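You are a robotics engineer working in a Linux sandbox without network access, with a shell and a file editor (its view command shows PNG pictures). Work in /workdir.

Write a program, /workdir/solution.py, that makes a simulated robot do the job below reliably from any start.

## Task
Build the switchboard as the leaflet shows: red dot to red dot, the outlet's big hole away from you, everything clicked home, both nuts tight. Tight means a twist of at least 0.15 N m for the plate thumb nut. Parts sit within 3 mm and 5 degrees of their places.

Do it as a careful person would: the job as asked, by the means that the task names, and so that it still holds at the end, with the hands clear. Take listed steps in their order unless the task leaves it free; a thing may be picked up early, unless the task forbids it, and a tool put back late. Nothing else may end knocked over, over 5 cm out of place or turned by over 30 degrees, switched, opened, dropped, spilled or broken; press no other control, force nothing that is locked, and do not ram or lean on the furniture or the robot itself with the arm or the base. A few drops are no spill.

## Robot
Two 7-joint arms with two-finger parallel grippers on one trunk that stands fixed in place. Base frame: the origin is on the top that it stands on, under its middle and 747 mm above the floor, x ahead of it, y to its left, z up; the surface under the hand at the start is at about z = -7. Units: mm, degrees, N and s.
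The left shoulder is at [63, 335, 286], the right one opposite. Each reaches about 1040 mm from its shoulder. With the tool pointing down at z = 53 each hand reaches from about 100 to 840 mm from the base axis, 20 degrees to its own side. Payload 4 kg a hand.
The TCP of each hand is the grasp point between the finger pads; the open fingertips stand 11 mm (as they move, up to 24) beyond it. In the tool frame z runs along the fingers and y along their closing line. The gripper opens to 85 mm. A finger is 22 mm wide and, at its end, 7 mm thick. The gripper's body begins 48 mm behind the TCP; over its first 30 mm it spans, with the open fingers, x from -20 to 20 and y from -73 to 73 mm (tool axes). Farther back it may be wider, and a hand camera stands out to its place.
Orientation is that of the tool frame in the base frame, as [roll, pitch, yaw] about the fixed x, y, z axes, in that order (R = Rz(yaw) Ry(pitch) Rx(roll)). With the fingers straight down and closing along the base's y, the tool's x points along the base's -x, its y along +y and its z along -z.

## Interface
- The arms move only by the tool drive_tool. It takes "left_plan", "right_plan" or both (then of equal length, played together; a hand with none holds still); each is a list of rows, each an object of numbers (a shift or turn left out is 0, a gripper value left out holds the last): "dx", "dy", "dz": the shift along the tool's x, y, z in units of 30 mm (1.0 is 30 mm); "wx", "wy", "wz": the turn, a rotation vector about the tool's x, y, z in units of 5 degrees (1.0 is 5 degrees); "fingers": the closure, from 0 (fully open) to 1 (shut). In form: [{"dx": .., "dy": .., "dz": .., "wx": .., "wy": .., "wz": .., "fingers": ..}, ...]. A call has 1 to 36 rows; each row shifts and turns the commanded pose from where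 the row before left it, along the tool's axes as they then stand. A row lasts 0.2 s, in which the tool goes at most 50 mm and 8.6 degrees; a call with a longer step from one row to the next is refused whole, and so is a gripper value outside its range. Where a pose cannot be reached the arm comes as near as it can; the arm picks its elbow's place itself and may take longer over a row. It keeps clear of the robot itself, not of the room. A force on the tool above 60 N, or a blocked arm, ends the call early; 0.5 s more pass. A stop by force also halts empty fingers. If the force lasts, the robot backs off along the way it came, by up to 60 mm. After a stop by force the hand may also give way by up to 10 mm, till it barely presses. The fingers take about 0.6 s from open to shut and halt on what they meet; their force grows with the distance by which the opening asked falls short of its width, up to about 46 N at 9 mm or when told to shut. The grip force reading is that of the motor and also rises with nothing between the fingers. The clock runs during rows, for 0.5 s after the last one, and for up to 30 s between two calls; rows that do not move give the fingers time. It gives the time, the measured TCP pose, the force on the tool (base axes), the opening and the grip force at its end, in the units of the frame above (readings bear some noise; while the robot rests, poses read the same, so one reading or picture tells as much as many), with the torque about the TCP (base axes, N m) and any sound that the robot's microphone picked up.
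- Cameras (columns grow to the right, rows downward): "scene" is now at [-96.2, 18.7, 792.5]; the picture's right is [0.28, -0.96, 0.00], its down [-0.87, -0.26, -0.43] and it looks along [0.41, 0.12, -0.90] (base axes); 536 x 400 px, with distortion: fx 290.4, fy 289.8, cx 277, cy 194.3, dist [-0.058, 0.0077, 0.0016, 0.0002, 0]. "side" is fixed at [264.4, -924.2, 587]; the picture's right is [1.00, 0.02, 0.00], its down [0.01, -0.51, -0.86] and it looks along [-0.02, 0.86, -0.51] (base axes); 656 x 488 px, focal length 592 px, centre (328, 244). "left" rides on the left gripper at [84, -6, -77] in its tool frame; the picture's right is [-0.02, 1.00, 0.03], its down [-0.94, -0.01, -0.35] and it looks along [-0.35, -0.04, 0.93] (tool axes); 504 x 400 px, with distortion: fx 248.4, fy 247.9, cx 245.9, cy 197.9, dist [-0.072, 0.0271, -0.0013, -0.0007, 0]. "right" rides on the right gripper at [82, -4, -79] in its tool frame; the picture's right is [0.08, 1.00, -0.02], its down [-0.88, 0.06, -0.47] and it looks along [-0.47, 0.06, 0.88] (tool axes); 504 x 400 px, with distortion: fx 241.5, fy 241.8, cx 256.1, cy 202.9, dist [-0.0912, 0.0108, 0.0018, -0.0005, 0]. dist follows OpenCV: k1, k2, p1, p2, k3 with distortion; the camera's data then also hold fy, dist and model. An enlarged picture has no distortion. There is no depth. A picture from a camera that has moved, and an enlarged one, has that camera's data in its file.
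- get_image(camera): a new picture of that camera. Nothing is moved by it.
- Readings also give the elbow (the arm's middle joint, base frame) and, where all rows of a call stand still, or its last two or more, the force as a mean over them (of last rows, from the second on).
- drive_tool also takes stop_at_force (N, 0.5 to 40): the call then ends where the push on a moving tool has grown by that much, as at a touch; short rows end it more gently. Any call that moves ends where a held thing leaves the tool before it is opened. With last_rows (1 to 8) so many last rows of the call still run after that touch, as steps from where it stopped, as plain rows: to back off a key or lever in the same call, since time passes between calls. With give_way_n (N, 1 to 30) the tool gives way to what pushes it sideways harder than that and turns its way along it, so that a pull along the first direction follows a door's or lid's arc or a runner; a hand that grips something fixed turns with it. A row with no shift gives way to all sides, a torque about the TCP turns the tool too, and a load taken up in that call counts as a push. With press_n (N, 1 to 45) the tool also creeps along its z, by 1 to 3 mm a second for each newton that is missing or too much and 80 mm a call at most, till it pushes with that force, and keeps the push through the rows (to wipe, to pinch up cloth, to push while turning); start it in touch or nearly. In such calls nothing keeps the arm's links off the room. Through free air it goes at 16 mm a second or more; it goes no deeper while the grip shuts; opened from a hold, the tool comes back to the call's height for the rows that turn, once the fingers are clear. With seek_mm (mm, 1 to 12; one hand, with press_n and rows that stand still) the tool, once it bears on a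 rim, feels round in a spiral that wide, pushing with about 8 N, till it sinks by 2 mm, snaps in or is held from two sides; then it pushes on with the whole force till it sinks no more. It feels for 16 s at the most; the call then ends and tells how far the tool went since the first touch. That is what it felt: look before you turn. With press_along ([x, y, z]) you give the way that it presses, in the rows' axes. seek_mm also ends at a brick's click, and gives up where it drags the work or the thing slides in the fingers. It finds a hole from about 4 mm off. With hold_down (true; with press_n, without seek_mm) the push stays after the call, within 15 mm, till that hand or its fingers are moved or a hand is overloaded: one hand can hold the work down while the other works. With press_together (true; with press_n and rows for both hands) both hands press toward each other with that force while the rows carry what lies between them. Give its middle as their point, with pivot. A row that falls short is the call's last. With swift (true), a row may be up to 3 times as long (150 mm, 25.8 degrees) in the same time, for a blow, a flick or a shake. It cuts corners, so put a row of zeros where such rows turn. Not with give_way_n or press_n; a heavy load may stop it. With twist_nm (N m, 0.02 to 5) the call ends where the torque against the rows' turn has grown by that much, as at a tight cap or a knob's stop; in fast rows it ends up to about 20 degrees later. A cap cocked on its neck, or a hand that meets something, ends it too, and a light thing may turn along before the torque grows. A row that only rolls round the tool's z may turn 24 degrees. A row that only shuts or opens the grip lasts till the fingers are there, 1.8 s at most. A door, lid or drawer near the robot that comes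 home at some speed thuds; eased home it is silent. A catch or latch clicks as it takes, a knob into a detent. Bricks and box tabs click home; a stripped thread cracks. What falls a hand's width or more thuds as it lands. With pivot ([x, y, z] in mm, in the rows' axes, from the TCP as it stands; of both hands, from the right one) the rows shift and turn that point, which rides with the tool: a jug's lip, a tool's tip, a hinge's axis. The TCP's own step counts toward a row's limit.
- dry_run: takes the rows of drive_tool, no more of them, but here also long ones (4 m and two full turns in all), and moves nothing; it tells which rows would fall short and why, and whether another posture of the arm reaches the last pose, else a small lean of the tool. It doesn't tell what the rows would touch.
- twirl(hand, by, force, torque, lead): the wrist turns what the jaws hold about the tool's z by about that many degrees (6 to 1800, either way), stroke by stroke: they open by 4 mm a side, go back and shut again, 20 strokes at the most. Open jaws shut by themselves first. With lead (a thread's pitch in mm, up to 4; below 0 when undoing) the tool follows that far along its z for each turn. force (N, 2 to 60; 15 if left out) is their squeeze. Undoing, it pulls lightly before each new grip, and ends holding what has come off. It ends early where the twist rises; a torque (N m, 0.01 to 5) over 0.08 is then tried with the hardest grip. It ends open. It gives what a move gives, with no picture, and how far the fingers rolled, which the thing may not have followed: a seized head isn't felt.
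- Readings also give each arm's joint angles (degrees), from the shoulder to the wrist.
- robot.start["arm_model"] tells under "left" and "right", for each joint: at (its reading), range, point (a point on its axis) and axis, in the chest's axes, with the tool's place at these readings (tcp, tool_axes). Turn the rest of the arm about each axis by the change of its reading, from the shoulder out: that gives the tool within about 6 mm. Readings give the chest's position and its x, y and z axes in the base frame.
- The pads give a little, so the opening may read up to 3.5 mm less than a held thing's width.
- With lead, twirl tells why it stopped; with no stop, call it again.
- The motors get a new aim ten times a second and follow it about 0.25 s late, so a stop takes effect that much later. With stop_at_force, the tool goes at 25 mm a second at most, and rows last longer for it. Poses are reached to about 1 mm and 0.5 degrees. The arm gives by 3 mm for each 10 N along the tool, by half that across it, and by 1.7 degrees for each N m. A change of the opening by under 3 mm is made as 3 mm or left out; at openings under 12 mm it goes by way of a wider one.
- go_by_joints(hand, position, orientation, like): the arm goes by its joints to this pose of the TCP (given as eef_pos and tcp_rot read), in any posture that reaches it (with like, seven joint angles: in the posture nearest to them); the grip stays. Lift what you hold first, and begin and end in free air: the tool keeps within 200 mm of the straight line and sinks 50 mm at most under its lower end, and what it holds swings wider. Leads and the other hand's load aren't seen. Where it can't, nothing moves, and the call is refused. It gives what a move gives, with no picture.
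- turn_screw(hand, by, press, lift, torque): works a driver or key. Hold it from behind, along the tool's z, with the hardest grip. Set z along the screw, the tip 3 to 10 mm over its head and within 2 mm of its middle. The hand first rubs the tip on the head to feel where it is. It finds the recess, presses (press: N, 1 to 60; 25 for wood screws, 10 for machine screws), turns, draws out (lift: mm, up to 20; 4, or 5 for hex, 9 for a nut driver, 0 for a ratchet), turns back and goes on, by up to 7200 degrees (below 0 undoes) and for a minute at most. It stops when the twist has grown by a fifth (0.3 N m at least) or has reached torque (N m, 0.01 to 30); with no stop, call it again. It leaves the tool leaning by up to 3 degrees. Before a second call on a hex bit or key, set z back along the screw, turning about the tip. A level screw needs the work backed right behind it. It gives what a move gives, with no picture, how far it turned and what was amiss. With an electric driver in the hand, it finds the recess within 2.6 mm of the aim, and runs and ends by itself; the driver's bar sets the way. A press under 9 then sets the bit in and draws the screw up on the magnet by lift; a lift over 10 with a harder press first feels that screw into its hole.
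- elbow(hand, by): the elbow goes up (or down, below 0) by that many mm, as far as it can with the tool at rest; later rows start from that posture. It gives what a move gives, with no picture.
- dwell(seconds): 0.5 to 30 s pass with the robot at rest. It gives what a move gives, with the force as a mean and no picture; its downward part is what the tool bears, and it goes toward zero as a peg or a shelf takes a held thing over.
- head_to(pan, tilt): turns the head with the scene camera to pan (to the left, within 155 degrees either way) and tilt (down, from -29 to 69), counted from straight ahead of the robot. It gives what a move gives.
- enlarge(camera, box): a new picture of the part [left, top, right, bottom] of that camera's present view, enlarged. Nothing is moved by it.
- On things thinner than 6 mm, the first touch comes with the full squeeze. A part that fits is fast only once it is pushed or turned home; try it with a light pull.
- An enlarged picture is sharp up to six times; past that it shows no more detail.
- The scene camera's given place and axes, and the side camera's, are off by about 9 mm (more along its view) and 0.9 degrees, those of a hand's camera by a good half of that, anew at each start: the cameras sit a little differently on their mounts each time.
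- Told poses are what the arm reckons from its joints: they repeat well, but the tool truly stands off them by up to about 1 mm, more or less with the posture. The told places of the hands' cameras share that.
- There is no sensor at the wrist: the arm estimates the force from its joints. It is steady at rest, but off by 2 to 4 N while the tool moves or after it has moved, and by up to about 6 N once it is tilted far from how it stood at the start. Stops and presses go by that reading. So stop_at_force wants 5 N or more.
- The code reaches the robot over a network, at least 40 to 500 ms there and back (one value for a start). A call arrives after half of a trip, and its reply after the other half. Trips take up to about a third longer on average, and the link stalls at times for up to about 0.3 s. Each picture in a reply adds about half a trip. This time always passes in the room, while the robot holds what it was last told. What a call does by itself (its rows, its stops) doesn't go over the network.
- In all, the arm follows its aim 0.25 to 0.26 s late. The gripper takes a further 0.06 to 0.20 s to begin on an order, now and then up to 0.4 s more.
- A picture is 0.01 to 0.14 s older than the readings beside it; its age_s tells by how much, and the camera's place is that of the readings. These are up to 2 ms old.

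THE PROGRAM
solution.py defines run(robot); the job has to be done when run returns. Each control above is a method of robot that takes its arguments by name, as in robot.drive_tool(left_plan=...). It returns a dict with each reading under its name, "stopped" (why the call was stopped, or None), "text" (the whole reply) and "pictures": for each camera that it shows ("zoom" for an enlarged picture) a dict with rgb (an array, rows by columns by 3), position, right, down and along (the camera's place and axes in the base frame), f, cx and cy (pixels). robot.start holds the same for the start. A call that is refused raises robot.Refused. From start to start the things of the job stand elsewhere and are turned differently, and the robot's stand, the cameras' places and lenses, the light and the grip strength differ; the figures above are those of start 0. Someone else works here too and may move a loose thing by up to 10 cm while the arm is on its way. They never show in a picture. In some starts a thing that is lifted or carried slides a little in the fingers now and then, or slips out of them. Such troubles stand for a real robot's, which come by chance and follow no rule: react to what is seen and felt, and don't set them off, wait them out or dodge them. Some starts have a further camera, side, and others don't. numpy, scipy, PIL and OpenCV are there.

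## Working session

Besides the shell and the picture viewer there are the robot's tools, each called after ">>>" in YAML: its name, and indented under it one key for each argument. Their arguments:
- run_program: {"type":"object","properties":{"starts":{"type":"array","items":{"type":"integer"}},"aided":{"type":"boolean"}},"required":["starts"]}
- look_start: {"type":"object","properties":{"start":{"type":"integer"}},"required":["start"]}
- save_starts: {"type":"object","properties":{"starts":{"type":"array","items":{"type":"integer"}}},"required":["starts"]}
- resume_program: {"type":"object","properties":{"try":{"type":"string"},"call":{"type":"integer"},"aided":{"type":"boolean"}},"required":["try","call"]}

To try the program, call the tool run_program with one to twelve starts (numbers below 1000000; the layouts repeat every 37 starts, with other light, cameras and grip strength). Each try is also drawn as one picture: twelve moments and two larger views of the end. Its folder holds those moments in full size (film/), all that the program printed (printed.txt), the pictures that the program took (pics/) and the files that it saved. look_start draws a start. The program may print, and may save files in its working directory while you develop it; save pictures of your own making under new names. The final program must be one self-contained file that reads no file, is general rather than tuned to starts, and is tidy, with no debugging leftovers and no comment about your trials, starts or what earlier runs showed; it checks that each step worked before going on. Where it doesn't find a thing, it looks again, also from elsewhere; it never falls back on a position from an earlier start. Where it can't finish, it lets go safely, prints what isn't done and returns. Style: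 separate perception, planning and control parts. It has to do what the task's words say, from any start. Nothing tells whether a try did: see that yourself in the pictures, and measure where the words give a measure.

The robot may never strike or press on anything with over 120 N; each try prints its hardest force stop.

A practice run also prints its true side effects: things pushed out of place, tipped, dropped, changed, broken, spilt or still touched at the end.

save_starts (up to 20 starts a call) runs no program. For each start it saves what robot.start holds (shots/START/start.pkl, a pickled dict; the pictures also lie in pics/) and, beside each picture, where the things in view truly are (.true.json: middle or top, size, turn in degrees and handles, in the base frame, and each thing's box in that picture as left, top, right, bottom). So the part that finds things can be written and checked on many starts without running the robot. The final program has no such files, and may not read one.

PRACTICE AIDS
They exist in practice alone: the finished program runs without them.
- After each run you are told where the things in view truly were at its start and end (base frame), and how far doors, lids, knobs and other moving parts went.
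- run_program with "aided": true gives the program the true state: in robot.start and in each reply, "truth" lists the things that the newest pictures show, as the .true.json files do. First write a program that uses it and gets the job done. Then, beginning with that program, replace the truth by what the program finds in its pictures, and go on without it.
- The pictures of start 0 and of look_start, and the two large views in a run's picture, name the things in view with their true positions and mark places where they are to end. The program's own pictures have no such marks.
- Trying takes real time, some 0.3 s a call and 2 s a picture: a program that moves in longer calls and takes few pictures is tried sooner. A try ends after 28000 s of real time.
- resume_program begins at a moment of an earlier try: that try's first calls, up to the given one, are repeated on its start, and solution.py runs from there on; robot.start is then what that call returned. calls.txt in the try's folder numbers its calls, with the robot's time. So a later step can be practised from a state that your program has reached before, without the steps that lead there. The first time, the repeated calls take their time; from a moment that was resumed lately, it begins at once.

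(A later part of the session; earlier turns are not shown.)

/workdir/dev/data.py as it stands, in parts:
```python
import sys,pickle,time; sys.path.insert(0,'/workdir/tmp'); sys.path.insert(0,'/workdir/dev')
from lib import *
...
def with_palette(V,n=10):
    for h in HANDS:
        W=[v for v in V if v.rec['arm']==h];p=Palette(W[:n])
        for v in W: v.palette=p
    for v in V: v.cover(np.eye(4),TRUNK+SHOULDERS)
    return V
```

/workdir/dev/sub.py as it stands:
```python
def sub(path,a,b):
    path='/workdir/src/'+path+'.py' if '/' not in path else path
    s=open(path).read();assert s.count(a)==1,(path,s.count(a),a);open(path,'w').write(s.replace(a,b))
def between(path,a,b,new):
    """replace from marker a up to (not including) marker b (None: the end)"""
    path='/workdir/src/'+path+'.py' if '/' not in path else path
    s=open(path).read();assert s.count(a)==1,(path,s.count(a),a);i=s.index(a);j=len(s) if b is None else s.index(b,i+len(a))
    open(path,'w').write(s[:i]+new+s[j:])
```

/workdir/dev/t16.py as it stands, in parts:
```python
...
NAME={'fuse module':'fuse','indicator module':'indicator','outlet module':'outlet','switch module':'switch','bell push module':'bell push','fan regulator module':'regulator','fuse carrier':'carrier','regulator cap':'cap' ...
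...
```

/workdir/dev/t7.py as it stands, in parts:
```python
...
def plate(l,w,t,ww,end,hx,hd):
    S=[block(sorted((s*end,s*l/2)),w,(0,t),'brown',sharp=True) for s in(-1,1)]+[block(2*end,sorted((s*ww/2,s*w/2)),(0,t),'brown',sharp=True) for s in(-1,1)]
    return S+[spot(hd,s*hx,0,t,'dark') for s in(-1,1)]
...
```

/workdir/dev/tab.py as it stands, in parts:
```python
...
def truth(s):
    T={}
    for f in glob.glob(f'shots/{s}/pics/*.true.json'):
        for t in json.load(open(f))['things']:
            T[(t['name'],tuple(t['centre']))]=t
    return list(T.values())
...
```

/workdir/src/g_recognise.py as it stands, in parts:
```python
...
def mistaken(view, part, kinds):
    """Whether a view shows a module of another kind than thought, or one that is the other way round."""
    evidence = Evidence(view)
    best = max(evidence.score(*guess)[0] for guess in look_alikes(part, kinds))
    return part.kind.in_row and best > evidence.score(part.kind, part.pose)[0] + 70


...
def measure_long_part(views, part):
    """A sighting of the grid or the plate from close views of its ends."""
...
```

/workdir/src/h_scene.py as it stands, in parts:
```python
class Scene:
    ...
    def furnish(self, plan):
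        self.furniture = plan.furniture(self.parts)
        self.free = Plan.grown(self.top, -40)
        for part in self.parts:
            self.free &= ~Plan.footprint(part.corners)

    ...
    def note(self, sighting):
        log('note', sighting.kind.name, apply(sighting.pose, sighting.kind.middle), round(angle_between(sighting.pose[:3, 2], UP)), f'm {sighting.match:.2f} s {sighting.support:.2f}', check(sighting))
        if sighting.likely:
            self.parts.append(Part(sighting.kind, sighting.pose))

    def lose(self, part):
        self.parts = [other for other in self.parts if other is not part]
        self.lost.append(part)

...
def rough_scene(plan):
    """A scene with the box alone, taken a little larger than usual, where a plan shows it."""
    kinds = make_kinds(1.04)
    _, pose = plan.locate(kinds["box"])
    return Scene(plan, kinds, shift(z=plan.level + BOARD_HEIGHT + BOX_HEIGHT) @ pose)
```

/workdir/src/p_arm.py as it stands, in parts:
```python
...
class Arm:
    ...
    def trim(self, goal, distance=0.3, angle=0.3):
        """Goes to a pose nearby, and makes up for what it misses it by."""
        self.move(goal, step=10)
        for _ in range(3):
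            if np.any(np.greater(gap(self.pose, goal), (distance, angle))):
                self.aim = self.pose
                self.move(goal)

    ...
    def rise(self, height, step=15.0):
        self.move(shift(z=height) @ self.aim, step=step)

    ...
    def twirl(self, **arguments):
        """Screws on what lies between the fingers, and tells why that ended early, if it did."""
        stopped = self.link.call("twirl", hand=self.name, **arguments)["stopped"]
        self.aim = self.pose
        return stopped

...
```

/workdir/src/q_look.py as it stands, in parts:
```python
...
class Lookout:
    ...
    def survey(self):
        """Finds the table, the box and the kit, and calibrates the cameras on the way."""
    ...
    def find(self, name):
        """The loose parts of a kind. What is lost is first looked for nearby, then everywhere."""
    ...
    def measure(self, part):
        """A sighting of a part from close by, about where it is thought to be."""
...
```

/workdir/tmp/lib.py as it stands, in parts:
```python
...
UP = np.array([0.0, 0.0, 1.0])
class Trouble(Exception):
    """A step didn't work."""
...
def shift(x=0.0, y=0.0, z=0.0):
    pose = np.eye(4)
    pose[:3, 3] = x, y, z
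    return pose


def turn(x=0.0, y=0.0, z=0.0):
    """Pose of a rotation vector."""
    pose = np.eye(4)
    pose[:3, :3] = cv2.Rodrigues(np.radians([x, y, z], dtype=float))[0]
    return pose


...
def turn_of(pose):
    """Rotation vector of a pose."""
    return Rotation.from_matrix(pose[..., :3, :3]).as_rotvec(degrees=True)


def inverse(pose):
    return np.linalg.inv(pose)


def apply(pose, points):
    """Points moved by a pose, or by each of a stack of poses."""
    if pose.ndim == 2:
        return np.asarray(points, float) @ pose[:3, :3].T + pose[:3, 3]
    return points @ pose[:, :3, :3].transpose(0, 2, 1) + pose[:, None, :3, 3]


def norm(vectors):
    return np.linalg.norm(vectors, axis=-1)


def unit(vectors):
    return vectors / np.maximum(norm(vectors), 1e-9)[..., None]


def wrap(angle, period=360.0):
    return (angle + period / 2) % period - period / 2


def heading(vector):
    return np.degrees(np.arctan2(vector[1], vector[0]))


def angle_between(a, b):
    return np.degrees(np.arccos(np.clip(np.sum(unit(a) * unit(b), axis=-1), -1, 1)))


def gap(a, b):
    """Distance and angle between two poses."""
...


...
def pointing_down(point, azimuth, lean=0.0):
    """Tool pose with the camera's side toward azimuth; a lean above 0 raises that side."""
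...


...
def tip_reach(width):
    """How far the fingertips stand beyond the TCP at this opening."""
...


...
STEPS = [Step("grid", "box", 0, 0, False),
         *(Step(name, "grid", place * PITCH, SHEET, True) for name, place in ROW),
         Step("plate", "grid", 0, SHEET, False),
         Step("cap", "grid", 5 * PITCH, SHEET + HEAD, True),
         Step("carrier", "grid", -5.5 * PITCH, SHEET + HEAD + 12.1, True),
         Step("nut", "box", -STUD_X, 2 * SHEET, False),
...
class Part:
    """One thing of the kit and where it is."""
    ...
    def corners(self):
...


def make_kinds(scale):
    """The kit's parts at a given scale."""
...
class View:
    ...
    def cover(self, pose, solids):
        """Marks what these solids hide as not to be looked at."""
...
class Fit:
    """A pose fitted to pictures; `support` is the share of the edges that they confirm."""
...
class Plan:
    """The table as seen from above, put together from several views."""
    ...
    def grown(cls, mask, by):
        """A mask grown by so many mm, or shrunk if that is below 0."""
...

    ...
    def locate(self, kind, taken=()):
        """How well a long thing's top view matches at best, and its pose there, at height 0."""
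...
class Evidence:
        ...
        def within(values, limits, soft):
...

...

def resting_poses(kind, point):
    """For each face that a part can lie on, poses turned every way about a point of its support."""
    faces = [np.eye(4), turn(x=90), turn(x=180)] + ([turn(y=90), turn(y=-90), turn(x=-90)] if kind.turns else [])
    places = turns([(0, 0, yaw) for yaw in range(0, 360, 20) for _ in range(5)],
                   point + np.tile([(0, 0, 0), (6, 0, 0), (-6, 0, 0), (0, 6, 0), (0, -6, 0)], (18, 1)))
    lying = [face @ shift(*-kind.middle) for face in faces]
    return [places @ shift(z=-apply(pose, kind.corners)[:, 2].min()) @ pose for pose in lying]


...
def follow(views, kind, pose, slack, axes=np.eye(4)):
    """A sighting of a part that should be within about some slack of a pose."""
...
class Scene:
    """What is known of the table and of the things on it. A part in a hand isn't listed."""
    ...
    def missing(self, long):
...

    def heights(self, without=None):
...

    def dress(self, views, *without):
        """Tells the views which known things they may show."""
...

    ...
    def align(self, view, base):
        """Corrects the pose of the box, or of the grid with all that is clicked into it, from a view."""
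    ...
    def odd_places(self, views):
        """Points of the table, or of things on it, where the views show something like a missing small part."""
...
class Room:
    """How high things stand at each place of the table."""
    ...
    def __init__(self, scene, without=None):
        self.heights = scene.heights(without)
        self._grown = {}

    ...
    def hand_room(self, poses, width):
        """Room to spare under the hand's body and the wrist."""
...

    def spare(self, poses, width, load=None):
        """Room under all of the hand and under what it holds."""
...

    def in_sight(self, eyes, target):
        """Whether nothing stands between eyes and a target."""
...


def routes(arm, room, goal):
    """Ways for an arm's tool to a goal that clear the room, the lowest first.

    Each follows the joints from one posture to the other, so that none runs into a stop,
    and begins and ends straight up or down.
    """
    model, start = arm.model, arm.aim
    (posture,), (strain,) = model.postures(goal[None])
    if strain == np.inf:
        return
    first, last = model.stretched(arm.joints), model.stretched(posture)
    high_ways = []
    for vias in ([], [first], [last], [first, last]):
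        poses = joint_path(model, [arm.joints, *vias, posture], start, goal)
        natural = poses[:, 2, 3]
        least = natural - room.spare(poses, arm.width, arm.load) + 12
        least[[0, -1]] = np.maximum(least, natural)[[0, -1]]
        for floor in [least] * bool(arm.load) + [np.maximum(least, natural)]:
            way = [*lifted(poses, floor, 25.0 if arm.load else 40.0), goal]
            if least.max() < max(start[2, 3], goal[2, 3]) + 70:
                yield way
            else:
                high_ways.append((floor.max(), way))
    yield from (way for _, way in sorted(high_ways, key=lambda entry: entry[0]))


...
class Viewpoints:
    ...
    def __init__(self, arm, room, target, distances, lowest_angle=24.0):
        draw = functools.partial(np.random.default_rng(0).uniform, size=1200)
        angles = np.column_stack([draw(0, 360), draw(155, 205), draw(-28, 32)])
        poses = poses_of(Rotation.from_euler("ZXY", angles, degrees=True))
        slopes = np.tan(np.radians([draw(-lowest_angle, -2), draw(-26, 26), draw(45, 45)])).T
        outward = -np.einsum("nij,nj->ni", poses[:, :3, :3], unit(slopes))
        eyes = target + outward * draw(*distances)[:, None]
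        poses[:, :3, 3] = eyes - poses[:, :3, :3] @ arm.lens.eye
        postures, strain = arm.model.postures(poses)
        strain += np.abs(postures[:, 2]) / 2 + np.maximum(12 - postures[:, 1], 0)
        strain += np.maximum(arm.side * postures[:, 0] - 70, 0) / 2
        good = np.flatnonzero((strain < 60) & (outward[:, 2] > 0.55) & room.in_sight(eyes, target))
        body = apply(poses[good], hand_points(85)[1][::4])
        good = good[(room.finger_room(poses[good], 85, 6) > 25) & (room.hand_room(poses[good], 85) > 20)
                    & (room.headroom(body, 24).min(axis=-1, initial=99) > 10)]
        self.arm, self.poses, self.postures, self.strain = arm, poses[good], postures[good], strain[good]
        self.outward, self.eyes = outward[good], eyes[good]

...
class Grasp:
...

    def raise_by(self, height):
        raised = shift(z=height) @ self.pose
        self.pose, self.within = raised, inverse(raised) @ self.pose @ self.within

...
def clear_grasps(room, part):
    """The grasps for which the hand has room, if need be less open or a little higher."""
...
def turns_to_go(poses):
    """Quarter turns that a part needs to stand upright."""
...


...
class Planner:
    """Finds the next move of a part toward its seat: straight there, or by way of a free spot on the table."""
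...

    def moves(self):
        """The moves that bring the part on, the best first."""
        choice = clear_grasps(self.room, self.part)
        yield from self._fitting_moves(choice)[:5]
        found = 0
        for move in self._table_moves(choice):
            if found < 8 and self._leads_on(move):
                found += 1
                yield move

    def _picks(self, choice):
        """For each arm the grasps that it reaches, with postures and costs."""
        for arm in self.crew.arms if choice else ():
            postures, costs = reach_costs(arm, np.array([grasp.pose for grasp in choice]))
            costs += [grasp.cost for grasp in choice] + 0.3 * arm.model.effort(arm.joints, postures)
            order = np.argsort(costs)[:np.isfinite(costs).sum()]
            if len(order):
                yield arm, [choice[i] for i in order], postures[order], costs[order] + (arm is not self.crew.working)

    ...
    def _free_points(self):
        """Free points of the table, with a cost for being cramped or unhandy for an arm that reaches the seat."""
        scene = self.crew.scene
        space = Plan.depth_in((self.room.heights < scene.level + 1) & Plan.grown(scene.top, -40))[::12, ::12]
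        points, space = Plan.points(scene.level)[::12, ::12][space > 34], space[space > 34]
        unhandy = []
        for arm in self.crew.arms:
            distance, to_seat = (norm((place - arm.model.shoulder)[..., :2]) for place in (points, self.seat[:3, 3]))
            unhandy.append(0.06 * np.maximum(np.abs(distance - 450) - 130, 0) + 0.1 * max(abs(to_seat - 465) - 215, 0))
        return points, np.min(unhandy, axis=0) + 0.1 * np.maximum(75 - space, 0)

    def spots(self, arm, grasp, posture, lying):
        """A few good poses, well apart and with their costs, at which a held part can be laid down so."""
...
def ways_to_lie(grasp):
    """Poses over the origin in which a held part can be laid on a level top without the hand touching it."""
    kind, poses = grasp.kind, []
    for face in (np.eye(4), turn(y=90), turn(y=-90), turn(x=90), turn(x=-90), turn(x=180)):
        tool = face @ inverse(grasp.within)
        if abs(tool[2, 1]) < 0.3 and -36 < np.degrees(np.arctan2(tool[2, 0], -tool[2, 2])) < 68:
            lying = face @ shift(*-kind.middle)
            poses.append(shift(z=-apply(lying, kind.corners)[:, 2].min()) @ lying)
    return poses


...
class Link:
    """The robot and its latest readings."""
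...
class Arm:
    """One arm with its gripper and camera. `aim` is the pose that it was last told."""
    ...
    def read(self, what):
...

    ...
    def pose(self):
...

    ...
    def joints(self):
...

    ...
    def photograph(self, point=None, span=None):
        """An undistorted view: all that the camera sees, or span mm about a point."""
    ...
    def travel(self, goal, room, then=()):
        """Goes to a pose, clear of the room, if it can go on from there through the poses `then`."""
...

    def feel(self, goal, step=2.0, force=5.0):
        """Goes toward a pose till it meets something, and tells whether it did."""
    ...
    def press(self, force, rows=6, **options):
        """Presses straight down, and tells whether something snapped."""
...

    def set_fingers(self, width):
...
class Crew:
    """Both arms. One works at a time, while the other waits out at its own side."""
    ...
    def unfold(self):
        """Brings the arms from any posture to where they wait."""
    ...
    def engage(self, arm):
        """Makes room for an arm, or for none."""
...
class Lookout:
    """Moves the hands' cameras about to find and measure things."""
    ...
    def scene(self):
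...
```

```bash
cd /workdir && cat > src/r_handle.py <<'E'


class Fitter:
    """Takes parts up, lays them down and fits them."""

    HOVER = 55.0
    # Shifts along and across the row, and turns, that are tried when a part doesn't enter its seat.
    NUDGES = [(0, 0, 0), (0, 0, 0), (1, 0, 0), (-1, 0, 0), (0, 0, 0.3), (0, 0, -0.3), (0, 0.8, 0), (0, -0.8, 0)]

    def __init__(self, crew, lookout):
        self.crew, self.lookout, self.scene = crew, lookout, crew.scene

    def advance(self, part, step, whim):
        """Makes the next move of a part toward its seat, and tells whether that was meant to fit it."""
        seat = self.scene.seat(step)
        for move in Planner(self.crew, part, seat).moves(whim):
            arm, grasp = self.crew.engage(move.arm), move.grasp
            log('move', step.name, arm.name, round(move.cost, 1), 'final' if move.final else move.place[:3, 3], 'lean', round(angle_between(grasp.pose[:3, 2], -UP)), 'w', round(grasp.width), round(grasp.opening), 'togo', turns_to_go(move.place))
            if arm.travel(grasp.above(self.HOVER), Room(self.scene), then=[grasp.pose]):
                break
        else:
            raise Trouble(f"no hand can take the {step.name}")
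        self.confirm(arm, part, grasp)
        self.grip(arm, part, grasp)
        if move.final:
            self.fit(arm, step, inverse(seat) @ move.place)
        else:
            self.lift(arm)
            self.lay_down(arm, move.place)
        return move.final

    def confirm(self, arm, part, grasp):
        """Checks from just above it that a part is still there, and moves the grasp along with it."""
        views = self.scene.dress([arm.photograph(part.middle, 400 if part.kind.long else 95)], part)
        slack = (4, 3, 1, 1, 0.3, 1) if part.kind.long else (4, 4, 1, 1, 1, 8)
        sighting = follow(views, part, slack, turn(z=heading(part.pose[:3, 0])))
        change = sighting.pose @ inverse(part.pose)
        log('confirm', apply(change, part.middle) - part.middle, turn_of(change), f'm {sighting.match:.2f} s {sighting.support:.2f}', check(sighting))
        part.pose = sighting.pose if sighting.likely else part.pose
        if not sighting.likely or mistaken(*views, part, self.scene.kinds.values()):
            self.scene.lose(part)
            raise Trouble(f"the {part.kind.name} isn't where it was")
        if np.any(np.greater(gap(grasp.pose, change @ grasp.pose), (6, 12))):
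            raise Trouble(f"the {part.kind.name} has shifted")
        grasp.pose = change @ grasp.pose

    def grip(self, arm, part, grasp):
        arm.set_fingers(grasp.opening)
        arm.trim(grasp.above(28), 0.5, 0.5)
        if arm.feel(grasp.pose, 4, 8) and gap(arm.pose, grasp.pose)[0] > 3:
            self.scene.lose(part)
            raise Trouble(f"the fingers met something beside the {part.kind.name}")
        arm.set_fingers(0)
        log('grip', round(arm.width - grasp.width, 1), (inverse(arm.pose) @ grasp.pose)[:3, 3], arm.read('ft_force'), arm.read('finger_force'))
        if not grasp.agrees_with(arm.width):
            self.scene.lose(part)
            arm.set_fingers(grasp.opening)
            raise Trouble(f"the fingers didn't get the {part.kind.name}")
        missed = inverse(arm.pose) @ grasp.pose
        grasp.within = shift(missed[0, 3], 0, missed[2, 3]) @ turn(y=turn_of(missed)[1]) @ grasp.within
        self.scene.parts.remove(part)
        arm.load = grasp

    @staticmethod
    def lift(arm):
        if arm.feel(shift(z=10) @ arm.aim, 3, 12):
            raise Trouble(f"the {arm.load.kind.name} is stuck")
        arm.rise(15)

    def carry(self, arm, place, height):
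        """Brings the held part so high above a place, and sees how it sits in the fingers by then."""
        goal = place @ inverse(arm.load.within)
        if not arm.travel(shift(z=height) @ goal, Room(self.scene), then=[goal]):
            raise Trouble(f"the {arm.name} hand finds no way with the {arm.load.kind.name}")
        self.check_load(arm)

    def check_load(self, arm):
        held = arm.held
        views = self.scene.dress([arm.photograph(held.middle, 400 if held.kind.long else 80)])
        slack = (2, 1, 3, 1, 3, 0.5) if held.kind.long else (2, 1, 4, 1, 6, 1)
        sighting = follow(views, held, slack, turn(z=heading(arm.pose[:3, 1]) - 90))
        change = inverse(arm.pose) @ sighting.pose @ inverse(arm.load.within)
        log('load', (inverse(arm.pose) @ sighting.pose)[:3, 3] - arm.load.within[:3, 3], turn_of(change), f'm {sighting.match:.2f} s {sighting.support:.2f}', check(sighting))
        if sighting.likely:
            arm.load.within = inverse(arm.pose) @ sighting.pose

    def lay_down(self, arm, place):
        self.carry(arm, place, 20)
        goal = place @ inverse(arm.load.within)
        if Room(self.scene).hand_room(goal, arm.load.opening) < -3:
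            raise Trouble(f"the {arm.load.kind.name} has turned in the fingers")
        arm.trim(shift(z=6) @ goal, 1.0, 1.0)
        touched = arm.feel(shift(z=-2) @ goal, 1.0)
        log('laid', touched, arm.pose[:3, 3] - goal[:3, 3], arm.read('ft_force'))
        self.release(arm, Part(arm.load.kind, place))

    def release(self, arm, part):
        opening, arm.load = arm.load.opening, None
        self.scene.parts.append(part)
        arm.set_fingers(opening)
        arm.rise(self.HOVER)
        return part

    def fit(self, arm, step, spin):
        """Puts the held part into its seat, turned by spin, and makes it fast there."""
        snaps = arm.link.snaps
        if not self.has_entered(arm.held, step):
            self.lift(arm)
            self.insert(arm, step, spin)
        if step.clicks:
            self.click_home(arm, step, snaps)
        elif step.name == "nut":
            self.tighten(arm, step)
        else:
            self.settle(arm, step)

    def height(self, part, step):
        """How far a part is above its seat."""
        return part.pose[2, 3] - self.scene.seat(step)[2, 3]

    def has_entered(self, part, step):
        """Whether a part stands the right way round in its seat, if not all the way down."""
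        off = inverse(self.scene.seat(step)) @ part.pose
        twist = min(abs(wrap(heading(off[:3, 0]) - angle)) for angle in part.kind.turns) if part.kind.turns else 0
        return (norm(off[:2, 3]) < 3.5 and -3 < off[2, 3] < part.kind.entry - 2.2
                and twist < 8 and angle_between(off[:3, 2], UP) < (1 if part.kind.long else 8))

    def insert(self, arm, step, spin):
        """Lowers the held part into its seat, feeling round for it where it bears on the rim."""
        kind = arm.load.kind
        entered = {"nut": kind.entry - 0.7, "carrier": 3.2}.get(kind.name, 5.0)
        self.carry(arm, self.scene.seat(step) @ spin, kind.entry + 24)
        for x, y, yaw in self.NUDGES:
            view = arm.photograph(self.scene.seat(step)[:3, 3], 400 if kind.long else 170)
            view.cover(arm.held.pose, kind.solids)
            self.scene.align(view, step.base)
            goal = self.scene.seat(step) @ shift(x, y) @ turn(z=yaw) @ spin @ inverse(arm.load.within)
            arm.trim(shift(z=kind.entry + 3) @ goal, 0.3, 0.12 if kind.long else 0.5)
            log('trimmed', arm.pose[:3, 3] - goal[:3, 3], turn_of(arm.pose @ inverse(goal)))
            touched = arm.feel(shift(z=-1) @ goal)
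            log('felt', touched, (inverse(self.scene.seat(step)) @ arm.held.pose)[:3, 3], arm.read('ft_force'), arm.read('moment'))
            if self.height(arm.held, step) > entered and kind.name != "nut":
                arm.press(12, 3, seek_mm=3)
                log('sought', (inverse(self.scene.seat(step)) @ arm.held.pose)[:3, 3])
            if self.height(arm.held, step) <= entered:
                return
            if arm.feel(shift(z=kind.entry + 16) @ goal, 3, 12):
                break
            self.check_load(arm)
        raise Trouble(f"the {step.name} doesn't go into its place")

    def click_home(self, arm, step, snaps):
        """Presses a part till it snaps, first in the grip, then with shut fingers."""
        for force in (20, 32, 45):
            if arm.link.snaps == snaps:
                arm.press(force)
                log('pressed', force, (inverse(self.scene.seat(step)) @ arm.held.pose)[:3, 3])
        part = self.release(arm, arm.held)
        if arm.link.snaps == snaps:
            self.push(arm, Part(part.kind, self.scene.seat(step)))
        self.verify(part, step, arm.link.snaps > snaps)

    def push(self, arm, part):
        """Presses on the top of a part with shut fingers."""
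        top = [*part.pose[:2, 3], part.corners[:, 2].max() + tip_reach(0)]
        goal = pointing_down(top, heading(arm.aim[:3, 0]))
        arm.set_fingers(0)
        if arm.travel(shift(z=20) @ goal, Room(self.scene), then=[goal]):
            arm.trim(shift(z=8) @ goal)
            if arm.feel(shift(z=-8) @ goal):
                arm.press(45, 10)
            log('pushed', arm.pose[:3, 3] - goal[:3, 3])
            arm.rise(self.HOVER)
        arm.set_fingers(85)

    def settle(self, arm, step):
        """Beds the grid or the plate."""
        arm.press(15)
        log('pressed', (inverse(self.scene.seat(step)) @ arm.held.pose)[:3, 3])
        self.verify(self.release(arm, arm.held), step, True)

    def tighten(self, arm, step):
        """Screws the held nut down till it takes the torque."""
        start, part, grasp = arm.aim, arm.held, arm.load
        arm.load, stopped = None, None
        try:
            for _ in range(4):
                stopped = arm.twirl(by=720, force=20, torque=0.25, lead=1.0)
                log('twirl', stopped, arm.pose[:3, 3] - start[:3, 3], turn_of(arm.pose @ inverse(start)), arm.width)
                if stopped:
                    break
                arm.trim(shift(z=arm.pose[2, 3] - start[2, 3]) @ start)
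        finally:
            arm.load = grasp
            part.pose = shift(z=arm.pose[2, 3] - start[2, 3]) @ part.pose
            grasp.opening = max(arm.width, grasp.width + 7)
            self.release(arm, part)
        self.verify(part, step, "torque asked for" in str(stopped))

    def verify(self, part, step, fast):
        """Counts a part as fitted if it was made fast and is seen to sit in its seat."""
        sighting = self.lookout.measure(part)
        part.pose = sighting.pose
        aside, above = misfit(part, self.scene.seat(step))
        log('verify', step.name, fast, round(aside, 1), round(above, 1), f'm {sighting.match:.2f} s {sighting.support:.2f}', check(sighting))
        if not sighting.likely:
            self.scene.lose(part)
        if not (fast and sighting.likely and aside < 2.5 and above < 1.8):
            raise Trouble(f"the {step.name} isn't home")
        part.pose, part.fitted = self.scene.seat(step), True

    def recover(self):
        """Lays down what a hand still holds, and brings the hand up into free air."""
        for arm in self.crew.arms:
            if arm.load and arm.load.agrees_with(arm.width):
                with contextlib.suppress(Trouble):
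                    self.put_aside(arm)
            if arm.load:
                self.let_go(arm)
            arm.aim = arm.pose
            arm.rise(np.clip(30 - Room(self.scene).spare(arm.aim, arm.width), self.scene.level + 100 - arm.aim[2, 3], 100).clip(0))

    def put_aside(self, arm):
        if Room(self.scene).spare(arm.pose, arm.width, arm.load) < 3:
            self.lift(arm)
        for place in Planner(self.crew, arm.held, None).places_aside(arm):
            goal = place @ inverse(arm.load.within)
            if arm.travel(shift(z=20) @ goal, Room(self.scene), then=[goal]):
                self.lay_down(arm, place)
                return

    def let_go(self, arm):
        """Gives up a load that is gone, or lowers it till it rests and opens the fingers."""
        part, arm.load = arm.held, None
        self.scene.lose(part)
        if arm.width > 5:
            arm.feel(shift(z=-max(Room(self.scene).spare(arm.aim, arm.width), 0.5)) @ arm.aim, 3, 7)
            arm.set_fingers(arm.width + 12)
E
cat > src/s_job.py <<'E'


# =============================================================================
# The job
# =============================================================================

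def do_step(fitter, step):
    """Fits a step's part, trying anew after each trouble, and tells whether that worked."""
    seat, troubles = fitter.scene.seat(step), 0
    for _ in range(16):
        try:
            parts = sorted(fitter.lookout.find(step.name),
                           key=lambda part: (turns_to_go(part.pose), gap(part.pose, seat)[0]))
            if fitter.advance(parts[troubles // 4 % len(parts)], step, troubles):
                return True
        except Trouble as trouble:
            print(f"Trying again: {trouble}.")
            troubles += 1
            with contextlib.suppress(Trouble):
                fitter.recover()
    return False


def run(robot):
    crew = Crew(robot)
    lookout = Lookout(crew)
    to_do = list(STEPS)
    try:
        crew.unfold()
        lookout.survey()
        fitter = Fitter(crew, lookout)
        while to_do and do_step(fitter, to_do[0]):
            del to_do[0]
        crew.engage(None)
    except Trouble as trouble:
        print(f"Stopped: {trouble}.")
    print("Not done: " + ", ".join(step.name for step in to_do) if to_do else "The switchboard is built.")
E
python - <<'E'
import sys;sys.path.insert(0,'/workdir/dev')
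from sub import *
sub('l_room','''        self.heights = scene.heights(without)''','''        self.level, self.heights = scene.level, scene.heights(without)''')
sub('l_room','''        natural = poses[:, 2, 3]
        least = natural - room.spare(poses, arm.width, arm.load) + 12''','''        natural = np.maximum(poses[:, 2, 3], min(start[2, 3], goal[2, 3]))
        least = poses[:, 2, 3] - room.spare(poses, arm.width, arm.load) + 12''')
sub('l_room','''        good = np.flatnonzero((strain < 60) & (outward[:, 2] > 0.55) & room.in_sight(eyes, target))''','''        good = np.flatnonzero((strain < 60) & (outward[:, 2] > 0.55) & (poses[:, 2, 3] > room.level + 90)
                              & room.in_sight(eyes, target))''')
sub('n_plan','''    def raise_by(self''','''    def above(self, height):
        """The tool's pose that far up the way by which it comes in."""
        closing = self.pose[:3, 1]
        return shift(*height * unit(UP - closing * closing[2])) @ self.pose

    def agrees_with(self, width):
        return -4.5 < width - self.width < 3

    def raise_by(self''')
sub('n_plan','''    def moves(self):
        """The moves that bring the part on, the best first."""
        choice = clear_grasps(self.room, self.part)
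''','''    def moves(self, whim):
        """The moves that bring the part on, the best first. With more whim the choice varies more."""
        choice = clear_grasps(self.room, self.part)
        for grasp, extra in zip(choice, np.random.default_rng(whim).uniform(0, 3, len(choice))):
            grasp.cost += extra * max(whim - 1, 0)
''')
sub('n_plan','''    def _picks(self''','''    def places_aside(self, arm):
        """Poses at which the arm can lay down the part that it holds, if need be on an edge."""
        arm.load.pose = arm.pose
        for lying in [*sorted(ways_to_lie(arm.load), key=turns_to_go), lying_like(self.part.pose, self.kind)]:
            yield from (place for _, place in self.spots(arm, arm.load, arm.joints, lying))

    def _picks(self''')
sub('n_plan','& Plan.grown(scene.top, -40))','& scene.free)')
between('n_plan','''            lying = face @ shift(*-kind.middle)''',None,'''            poses.append(lying_like(face, grasp.kind))
    return poses


def misfit(part, seat):
    """How far a part's farthest corner is beside its seated place, and how far above it."""
    twist = heading((inverse(seat) @ part.pose)[:3, 0])
    nearest = min(part.kind.turns or [twist], key=lambda angle: abs(wrap(angle - twist)))
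    off = part.corners - apply(seat @ turn(z=nearest), part.kind.corners)
    return norm(off[:, :2]).max(), off[:, 2].max()
''')
sub('n_plan','    kind, poses = grasp.kind, []\n','    poses = []\n')
sub('g_recognise','''    lying = [face @ shift(*-kind.middle) for face in faces]
    return [places @ shift(z=-apply(pose, kind.corners)[:, 2].min()) @ pose for pose in lying]
''','''    return [places @ lying_like(face, kind) for face in faces]
''')
sub('g_recognise','''def resting_poses(''','''def lying_like(pose, kind):
    """The pose of a part that is turned like this one and lies on the origin."""
    centred = shift(*-apply(pose, kind.middle)) @ pose
    return shift(z=-apply(centred, kind.corners)[:, 2].min()) @ centred


def resting_poses(''')
sub('r_handle','Planner(self.crew, arm.held, None)','Planner(self.crew, arm.held, self.scene.box.pose)')
between('r_handle','''        off = inverse(self.scene.seat(step)) @ part.pose''','''    def insert(''','''        aside, above = misfit(part, self.scene.seat(step))
        return aside < 2.5 and above < min(part.kind.entry - 2.2, 5)

''')
E
cat > dev/rec.py <<'E'


# ---- development only: log and record views
import sys as _sys, pickle as _pickle, time as _time, builtins as _b, resource as _res, traceback as _tb
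_out=open('out.txt','w',buffering=1); np.set_printoptions(suppress=True,precision=1,linewidth=200)
_LINK=[None];_VIEWS=open('views.pkl','wb');_N=[0];_TRUTH=[[]];_CREW=[None]
_NAME={'fuse module':'fuse','indicator module':'indicator','outlet module':'outlet','switch module':'switch','bell push module':'bell push','fan regulator module':'regulator','fuse carrier':'carrier','regulator cap':'cap','plate thumb nut':'nut','module grid':'grid','face plate':'plate'}
def log(*a):
    t=_LINK[0].reading['time'] if _LINK[0] else 0
    _b.print(f'[{t:.0f} c{_N[0]}]',*a,file=_out)
def print(*a):
    log('PRINT',*a)
    if not str(a[0]).startswith('Trying'): _b.print(*a)
def check(s):
    m=apply(s.pose,s.kind.middle)
    if not _TRUTH[0]: return ''
    t=min(_TRUTH[0],key=lambda t:norm(m-t['centre']));n=_NAME.get(t['name'],t['name'])
    return f"T{'' if n==s.kind.name else ' WRONG '+n} {m-t['centre']} tilt {t.get('tilt')}" if norm(m-t['centre'])<25 else 'T none'
_call=Link.call
def _c(self,control,**k):
    _LINK[0]=self;_N[0]+=1
    try: r=_call(self,control,**k)
    except Trouble as e: log(' REFUSED',str(e)[:200]);raise
    self.last=r
    if r.get('truth') is not None and r.get('pictures'):
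        t=r['truth'];_TRUTH[0]=t['things'] if isinstance(t,dict) else t
    if control not in('enlarge','get_image','dry_run'):
        ex=[x[:230] for x in r['text'].split('\n') if x and not x.startswith(('left_','right_','chest','head pan','time','left j','right j','truth'))]
        if ex: log('  ..',*ex)
    return r
Link.call=_c
_photo=Arm.photograph
def _p(self,*a,**k):
    v=_photo(self,*a,**k);v.id=_N[0];r=self.link.last
    cv2.imwrite(f'v{v.id:04d}.png',v.rgb[...,::-1],[cv2.IMWRITE_PNG_COMPRESSION,1])
    f=_sys._getframe(1);tag=[]
    while f and len(tag)<8: tag.append(f.f_code.co_name);f=f.f_back
    sc=_CREW[0].scene if _CREW[0] else None
    _pickle.dump(dict(id=v.id,arm=self.name,tag=tag,pic={k:x for k,x in r['pictures']['zoom'].items() if k!='rgb'},tool=self.pose,width=self.width,joints=self.joints,pose=v.pose,args=a,truth=r.get('truth'),time=self.link.reading['time'],
      load=self.load and (self.load.kind.name,self.load.within),scale=sc and sc.box.kind.scale,level=sc and sc.level,parts=sc and [(p.kind.name,p.pose,p.fitted) for p in sc.parts],palette=self.palette and vars(self.palette)),_VIEWS);_VIEWS.flush()
    return v
Arm.photograph=_p
_move=Arm.move
def _m(self,*a,**k):
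    try: _move(self,*a,**k)
    finally: log(' mv',self.name,_sys._getframe(1).f_code.co_name,len(a),self.pose[:3,3],'err',self.pose[:3,3]-a[-1][:3,3],'%.2f'%gap(self.pose,a[-1])[1],self.joints.astype(int))
Arm.move=_m
_tp=Arm.take_posture
def _t(self,p):
    _tp(self,p);log(' posture',self.name,self.joints.astype(int),'err',self.pose[:3,3]-p[:3,3])
Arm.take_posture=_t
_cf=Arm.can_follow
def _f(self,poses):
    r=_cf(self,poses)
    if not r: log(' NOFOLLOW',self.name,len(poses),poses[-1][:3,3],str(self.link.last.get(f'{self.name} hand would fall short'))[:200])
    return r
Arm.can_follow=_f
_ci=Crew.__init__
def _i(self,robot): _ci(self,robot);_CREW[0]=self
Crew.__init__=_i
def _state(name):
    c=_CREW[0];sc=c.scene
    _pickle.dump(dict(call=_N[0],scale=sc.box.kind.scale,level=sc.level,parts=[(p.kind.name,p.pose,p.fitted) for p in sc.parts],lost=[(p.kind.name,p.pose,p.fitted) for p in sc.lost],working=c.working and c.working.name,
      arms={a.name:dict(mount=a.calibration.mount,zeros=a.calibration.zeros,palette=vars(a.palette),aim=a.aim,joints=a.joints,lens=a.lens.pose) for a in c.arms}),open(name,'wb'))
_adv=Fitter.advance
def _a(self,part,step,whim):
    if not hasattr(self,'saved'):
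        self.saved=1;np.savez_compressed('maps.npz',furniture=self.scene.furniture,top=self.scene.top,free=self.scene.free)
    _state(f's{_N[0]:04d}.pkl')
    log('ADVANCE',step.name,part.middle,'rss',_res.getrusage(0).ru_maxrss//1024,'cpu',round(_time.process_time()))
    return _adv(self,part,step,whim)
Fitter.advance=_a
_run=run
def run(robot):
    _pickle.dump({k:v for k,v in robot.start.items() if k!='pictures'},open('start.pkl','wb'))
    try: _run(robot)
    except Exception: log(_tb.format_exc());raise
    log('END rss',_res.getrusage(0).ru_maxrss//1024,'cpu',round(_time.process_time()))
E
cat > mk.sh <<'E'
#!/bin/bash
# offline library and development solution
cd /workdir
( cat src/[a-z]_*.py; echo; echo "def log(*a): print('   ',*a)"; echo "def check(s): return ''" ) > tmp/lib.py
cat src/[a-z]_*.py dev/rec.py "$@" > solution.py
python -m pyflakes solution.py 2>/dev/null | grep -v "^solution.py:.*_" ; python -m py_compile solution.py
E
./mk.sh
cat > dev/t21.py <<'E'
from t16 import *
import resource,lib
lib.log=lambda *a:None
for s in map(int,sys.argv[1:]):
    V=views(f'017_start{s}',lambda r:'sweep' in r['tag'] or 'ends_box' in r['tag'] or 'ends_long' in r['tag']);C={}
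    f=open(f'/workdir/runs/017_start{s}/views.pkl','rb')
    try:
        while 1: r=pickle.load(f);C[r['arm']]=r['correction']
    except EOFError: pass
    if s==3: C['right']=shift(.7,4.9,2.7)@turn(-.2,.4,.4)
    for v in V: v.pose=v.told@C[v.rec['arm']]
    with_palette(V,9);T=truth(s);S=[v for v in V if 'sweep' in v.rec['tag']];E=[v for v in V if 'ends_box' in v.rec['tag']];L=[v for v in V if 'ends_long' in v.rec['tag']]
    t0=time.time();P=Plan(S,E[0].rec['args'][0][2]-72);sc=rough_scene(P);B=sc.box.pose
    F=Fit(E,make_kinds(1.0)['box'].solids,B,(20,10,3,0,0,3),(16,10,6,3,1.5,0.8),B,0.08);P.level=F.pose[2,3]-46.1*F.scale
    sc=Scene(P,make_kinds(F.scale),F.pose)
    for k,W in zip(sc.missing(True),(L[:4],L[4:])):
        r=measure_long_part(sc.dress(W),Part(k,shift(z=sc.level+6)@P.locate(k,sc.parts)[1]));sc.note(r)
        tt=[t for t in T if NAME[t['name']]==k.name][0]
        print('  ',k.name,f'm {r.match:.2f} s {r.support:.2f}',apply(r.pose,k.middle)-tt['centre'],round(wrap(heading(r.pose[:3,0])-tt['yaw']),1),round(angle_between(r.pose[:3,2],UP),1),tt['tilt'])
    sc.furnish(P);t1=time.time();O=[];lib.log=lambda *a:O.append(a[2]);pl=sc.odd_places(S);lib.log=lambda *a:None
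    out=[]
    for p,o in zip(pl,O):
        t=min(T,key=lambda t:norm((p-t['centre'])[:2]));d=norm((p-t['centre'])[:2]);out.append(f"{NAME[t['name']][:3]}{d:.0f}:{o}" if d<20 else f"XX{p[:2].astype(int)}:{o}")
    print(s,*out,'MISSED',[(NAME[t['name']],t['centre']) for t in T if t['size'][0]<200 and min(norm((p-t['centre'])[:2]) for p in pl)>20],round(t1-t0),round(time.time()-t1),resource.getrusage(0).ru_maxrss//1024)
    del V,S,E,L,W
E
export OMP_NUM_THREADS=1 OPENBLAS_NUM_THREADS=1; (python dev/t21.py 0 4 14 2 > tmp/a.txt 2>&1 &  python dev/t21.py 3 8 9 > tmp/b.txt 2>&1; wait); cat tmp/a.txt tmp/b.txt
```

```text
   grid m 0.81 s 0.92 [ 0.05 -0.21  0.15] 0.3 0.2 0
   plate m 0.49 s 0.92 [ 0.24  0.4  -0.35] -0.4 10.9 11
0 out2:0.85 reg2:0.85 ind8:0.85 swi3:0.85 swi4:0.85 swi2:0.85 swi2:0.85 fus2:0.85 swi3:0.85 bel4:0.84 car1:0.82 cap1:0.72 nut2:0.71 nut3:0.7 XX[389 414]:0.58 XX[ 251 -210]:0.57 XX[391 374]:0.53 XX[405 253]:0.53 XX[217 573]:0.52 XX[395 318]:0.51 XX[406 204]:0.5 XX[801  96]:0.47 gri6:0.46 XX[182 566]:0.45 MISSED [] 13 3 463
   grid m 0.79 s 0.91 [-0.24  0.03  0.54] -0.1 12.7 13
   plate m 0.49 s 0.95 [-0.81 -0.34 -1.22] -179.5 10.4 11
4 out6:0.85 reg5:0.85 swi3:0.85 swi2:0.85 swi4:0.85 swi3:0.85 swi5:0.84 fus3:0.84 bel2:0.84 ind2:0.82 car2:0.81 cap3:0.76 nut2:0.7 nut3:0.7 XX[ 93 -12]:0.62 XX[102 -51]:0.59 XX[ 219 -481]:0.53 XX[ 215 -518]:0.47 XX[130   3]:0.45 XX[ 172 -474]:0.45 XX[103 109]:0.44 XX[ 164 -511]:0.43 XX[145 -44]:0.42 XX[ 387 -152]:0.29 MISSED [] 15 3 466
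   grid m 0.81 s 0.85 [ 0.68 -0.27 -0.54] -0.2 0.2 0
   plate m 0.50 s 0.95 [-1.01 -0.03 -0.28] 179.8 11.2 11
14 swi1:0.85 swi3:0.85 swi1:0.85 reg15:0.85 out7:0.84 bel3:0.84 swi4:0.84 fus4:0.84 swi3:0.84 ind3:0.8 car2:0.78 XX[ -8 181]:0.77 reg17:0.76 cap5:0.75 nut3:0.72 nut4:0.68 XX[ -26 -168]:0.55 XX[ -39 -208]:0.54 XX[ 24 194]:0.46 XX[752 122]:0.45 XX[758  81]:0.39 XX[172 -33]:0.37 XX[ -3 142]:0.36 XX[416 344]:0.35 MISSED [] 14 3 466
   grid m 0.80 s 0.94 [ 0.25 -0.25  0.13] -0.2 1.6 2
   plate m 0.50 s 0.96 [ 0.29 -0.57 -0.4 ] -179.7 1.3 1
2 out3:0.85 reg6:0.85 swi4:0.85 swi3:0.85 swi4:0.85 swi3:0.85 fus3:0.84 bel1:0.84 swi2:0.84 ind6:0.83 car1:0.81 cap3:0.74 nut3:0.71 nut2:0.67 XX[87 19]:0.65 XX[147 479]:0.53 XX[807 204]:0.51 XX[109  -8]:0.48 XX[121  52]:0.46 XX[793 147]:0.43 XX[112 487]:0.43 XX[817 240]:0.43 XX[121 532]:0.42 XX[160 528]:0.41 MISSED [] 14 3 467
   grid m 0.80 s 0.95 [0.09 0.34 0.1 ] 0.2 0.2 0
   plate m 0.45 s 0.65 [-0.23  1.52  3.87] -179.5 2.0 1
3 reg3:0.85 swi4:0.85 swi4:0.85 out3:0.85 swi5:0.85 swi2:0.85 swi3:0.84 fus5:0.84 ind5:0.83 bel7:0.83 car2:0.81 cap2:0.74 nut5:0.66 nut5:0.63 XX[ 121 -259]:0.52 XX[798   9]:0.49 XX[180 524]:0.49 XX[130 538]:0.48 XX[141 573]:0.46 XX[188 560]:0.45 XX[436 314]:0.45 XX[839 365]:0.44 XX[ 136 -309]:0.44 XX[805  50]:0.43 MISSED [] 14 3 458
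   grid m 0.80 s 0.97 [ 0.01  0.32 -0.37] -0.0 0.1 0
   plate m 0.50 s 0.91 [ 0.11 -0.66 -0.9 ] -179.8 0.2 0
8 reg4:0.85 swi3:0.85 swi3:0.85 swi5:0.85 swi2:0.85 swi3:0.84 out10:0.83 fus3:0.83 bel3:0.83 ind4:0.83 car3:0.82 cap3:0.77 XX[ 259 -218]:0.75 XX[ 64 -32]:0.71 nut4:0.68 nut3:0.63 XX[ 250 -252]:0.56 XX[ 213 -890]:0.53 XX[ 202 -246]:0.44 XX[ -6 156]:0.43 XX[103  15]:0.42 XX[ 203 -204]:0.42 XX[834  28]:0.42 XX[ 232 -925]:0.41 MISSED [] 14 3 467
   grid m 0.82 s 0.93 [-0.41 -0.33 -0.66] -0.4 0.0 0
   plate m 0.49 s 0.82 [-0.95 -0.99 -0.89] 179.8 0.3 0
9 out3:0.85 reg6:0.85 swi5:0.84 swi3:0.84 swi2:0.84 swi2:0.84 fus4:0.84 ind4:0.83 swi6:0.83 bel1:0.82 car4:0.71 cap3:0.71 nut3:0.68 nut5:0.65 XX[787   6]:0.51 XX[457 380]:0.45 XX[786 -53]:0.41 gri8:0.41 XX[439 212]:0.4 XX[798  51]:0.4 XX[452 314]:0.4 XX[765 -22]:0.4 XX[292 290]:0.39 XX[ 243 -116]:0.39 MISSED [] 13 3 473
```

```bash
cd /workdir && export OMP_NUM_THREADS=1 OPENBLAS_NUM_THREADS=1 && sed -e 's/^    sc.furnish(P);t1.*/    ims=[]\n    for v in W:\n        v.others=[];o=Outline(v,r.pose,k.solids);o.search(r.pose,.8);ims.append(draw(o,r.pose))\n    sheet(ims,2,scale=1.2);break/' dev/t21.py > dev/t22.py && python dev/t22.py 3; python -c "
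import sys,resource;sys.path.insert(0,'tmp')
from lib import *
print(resource.getrusage(0).ru_maxrss//1024)"
```

```text
   grid m 0.80 s 0.95 [0.09 0.34 0.1 ] 0.2 0.2 0
   plate m 0.45 s 0.65 [-0.23  1.52  3.87] -179.5 2.0 1
90
```

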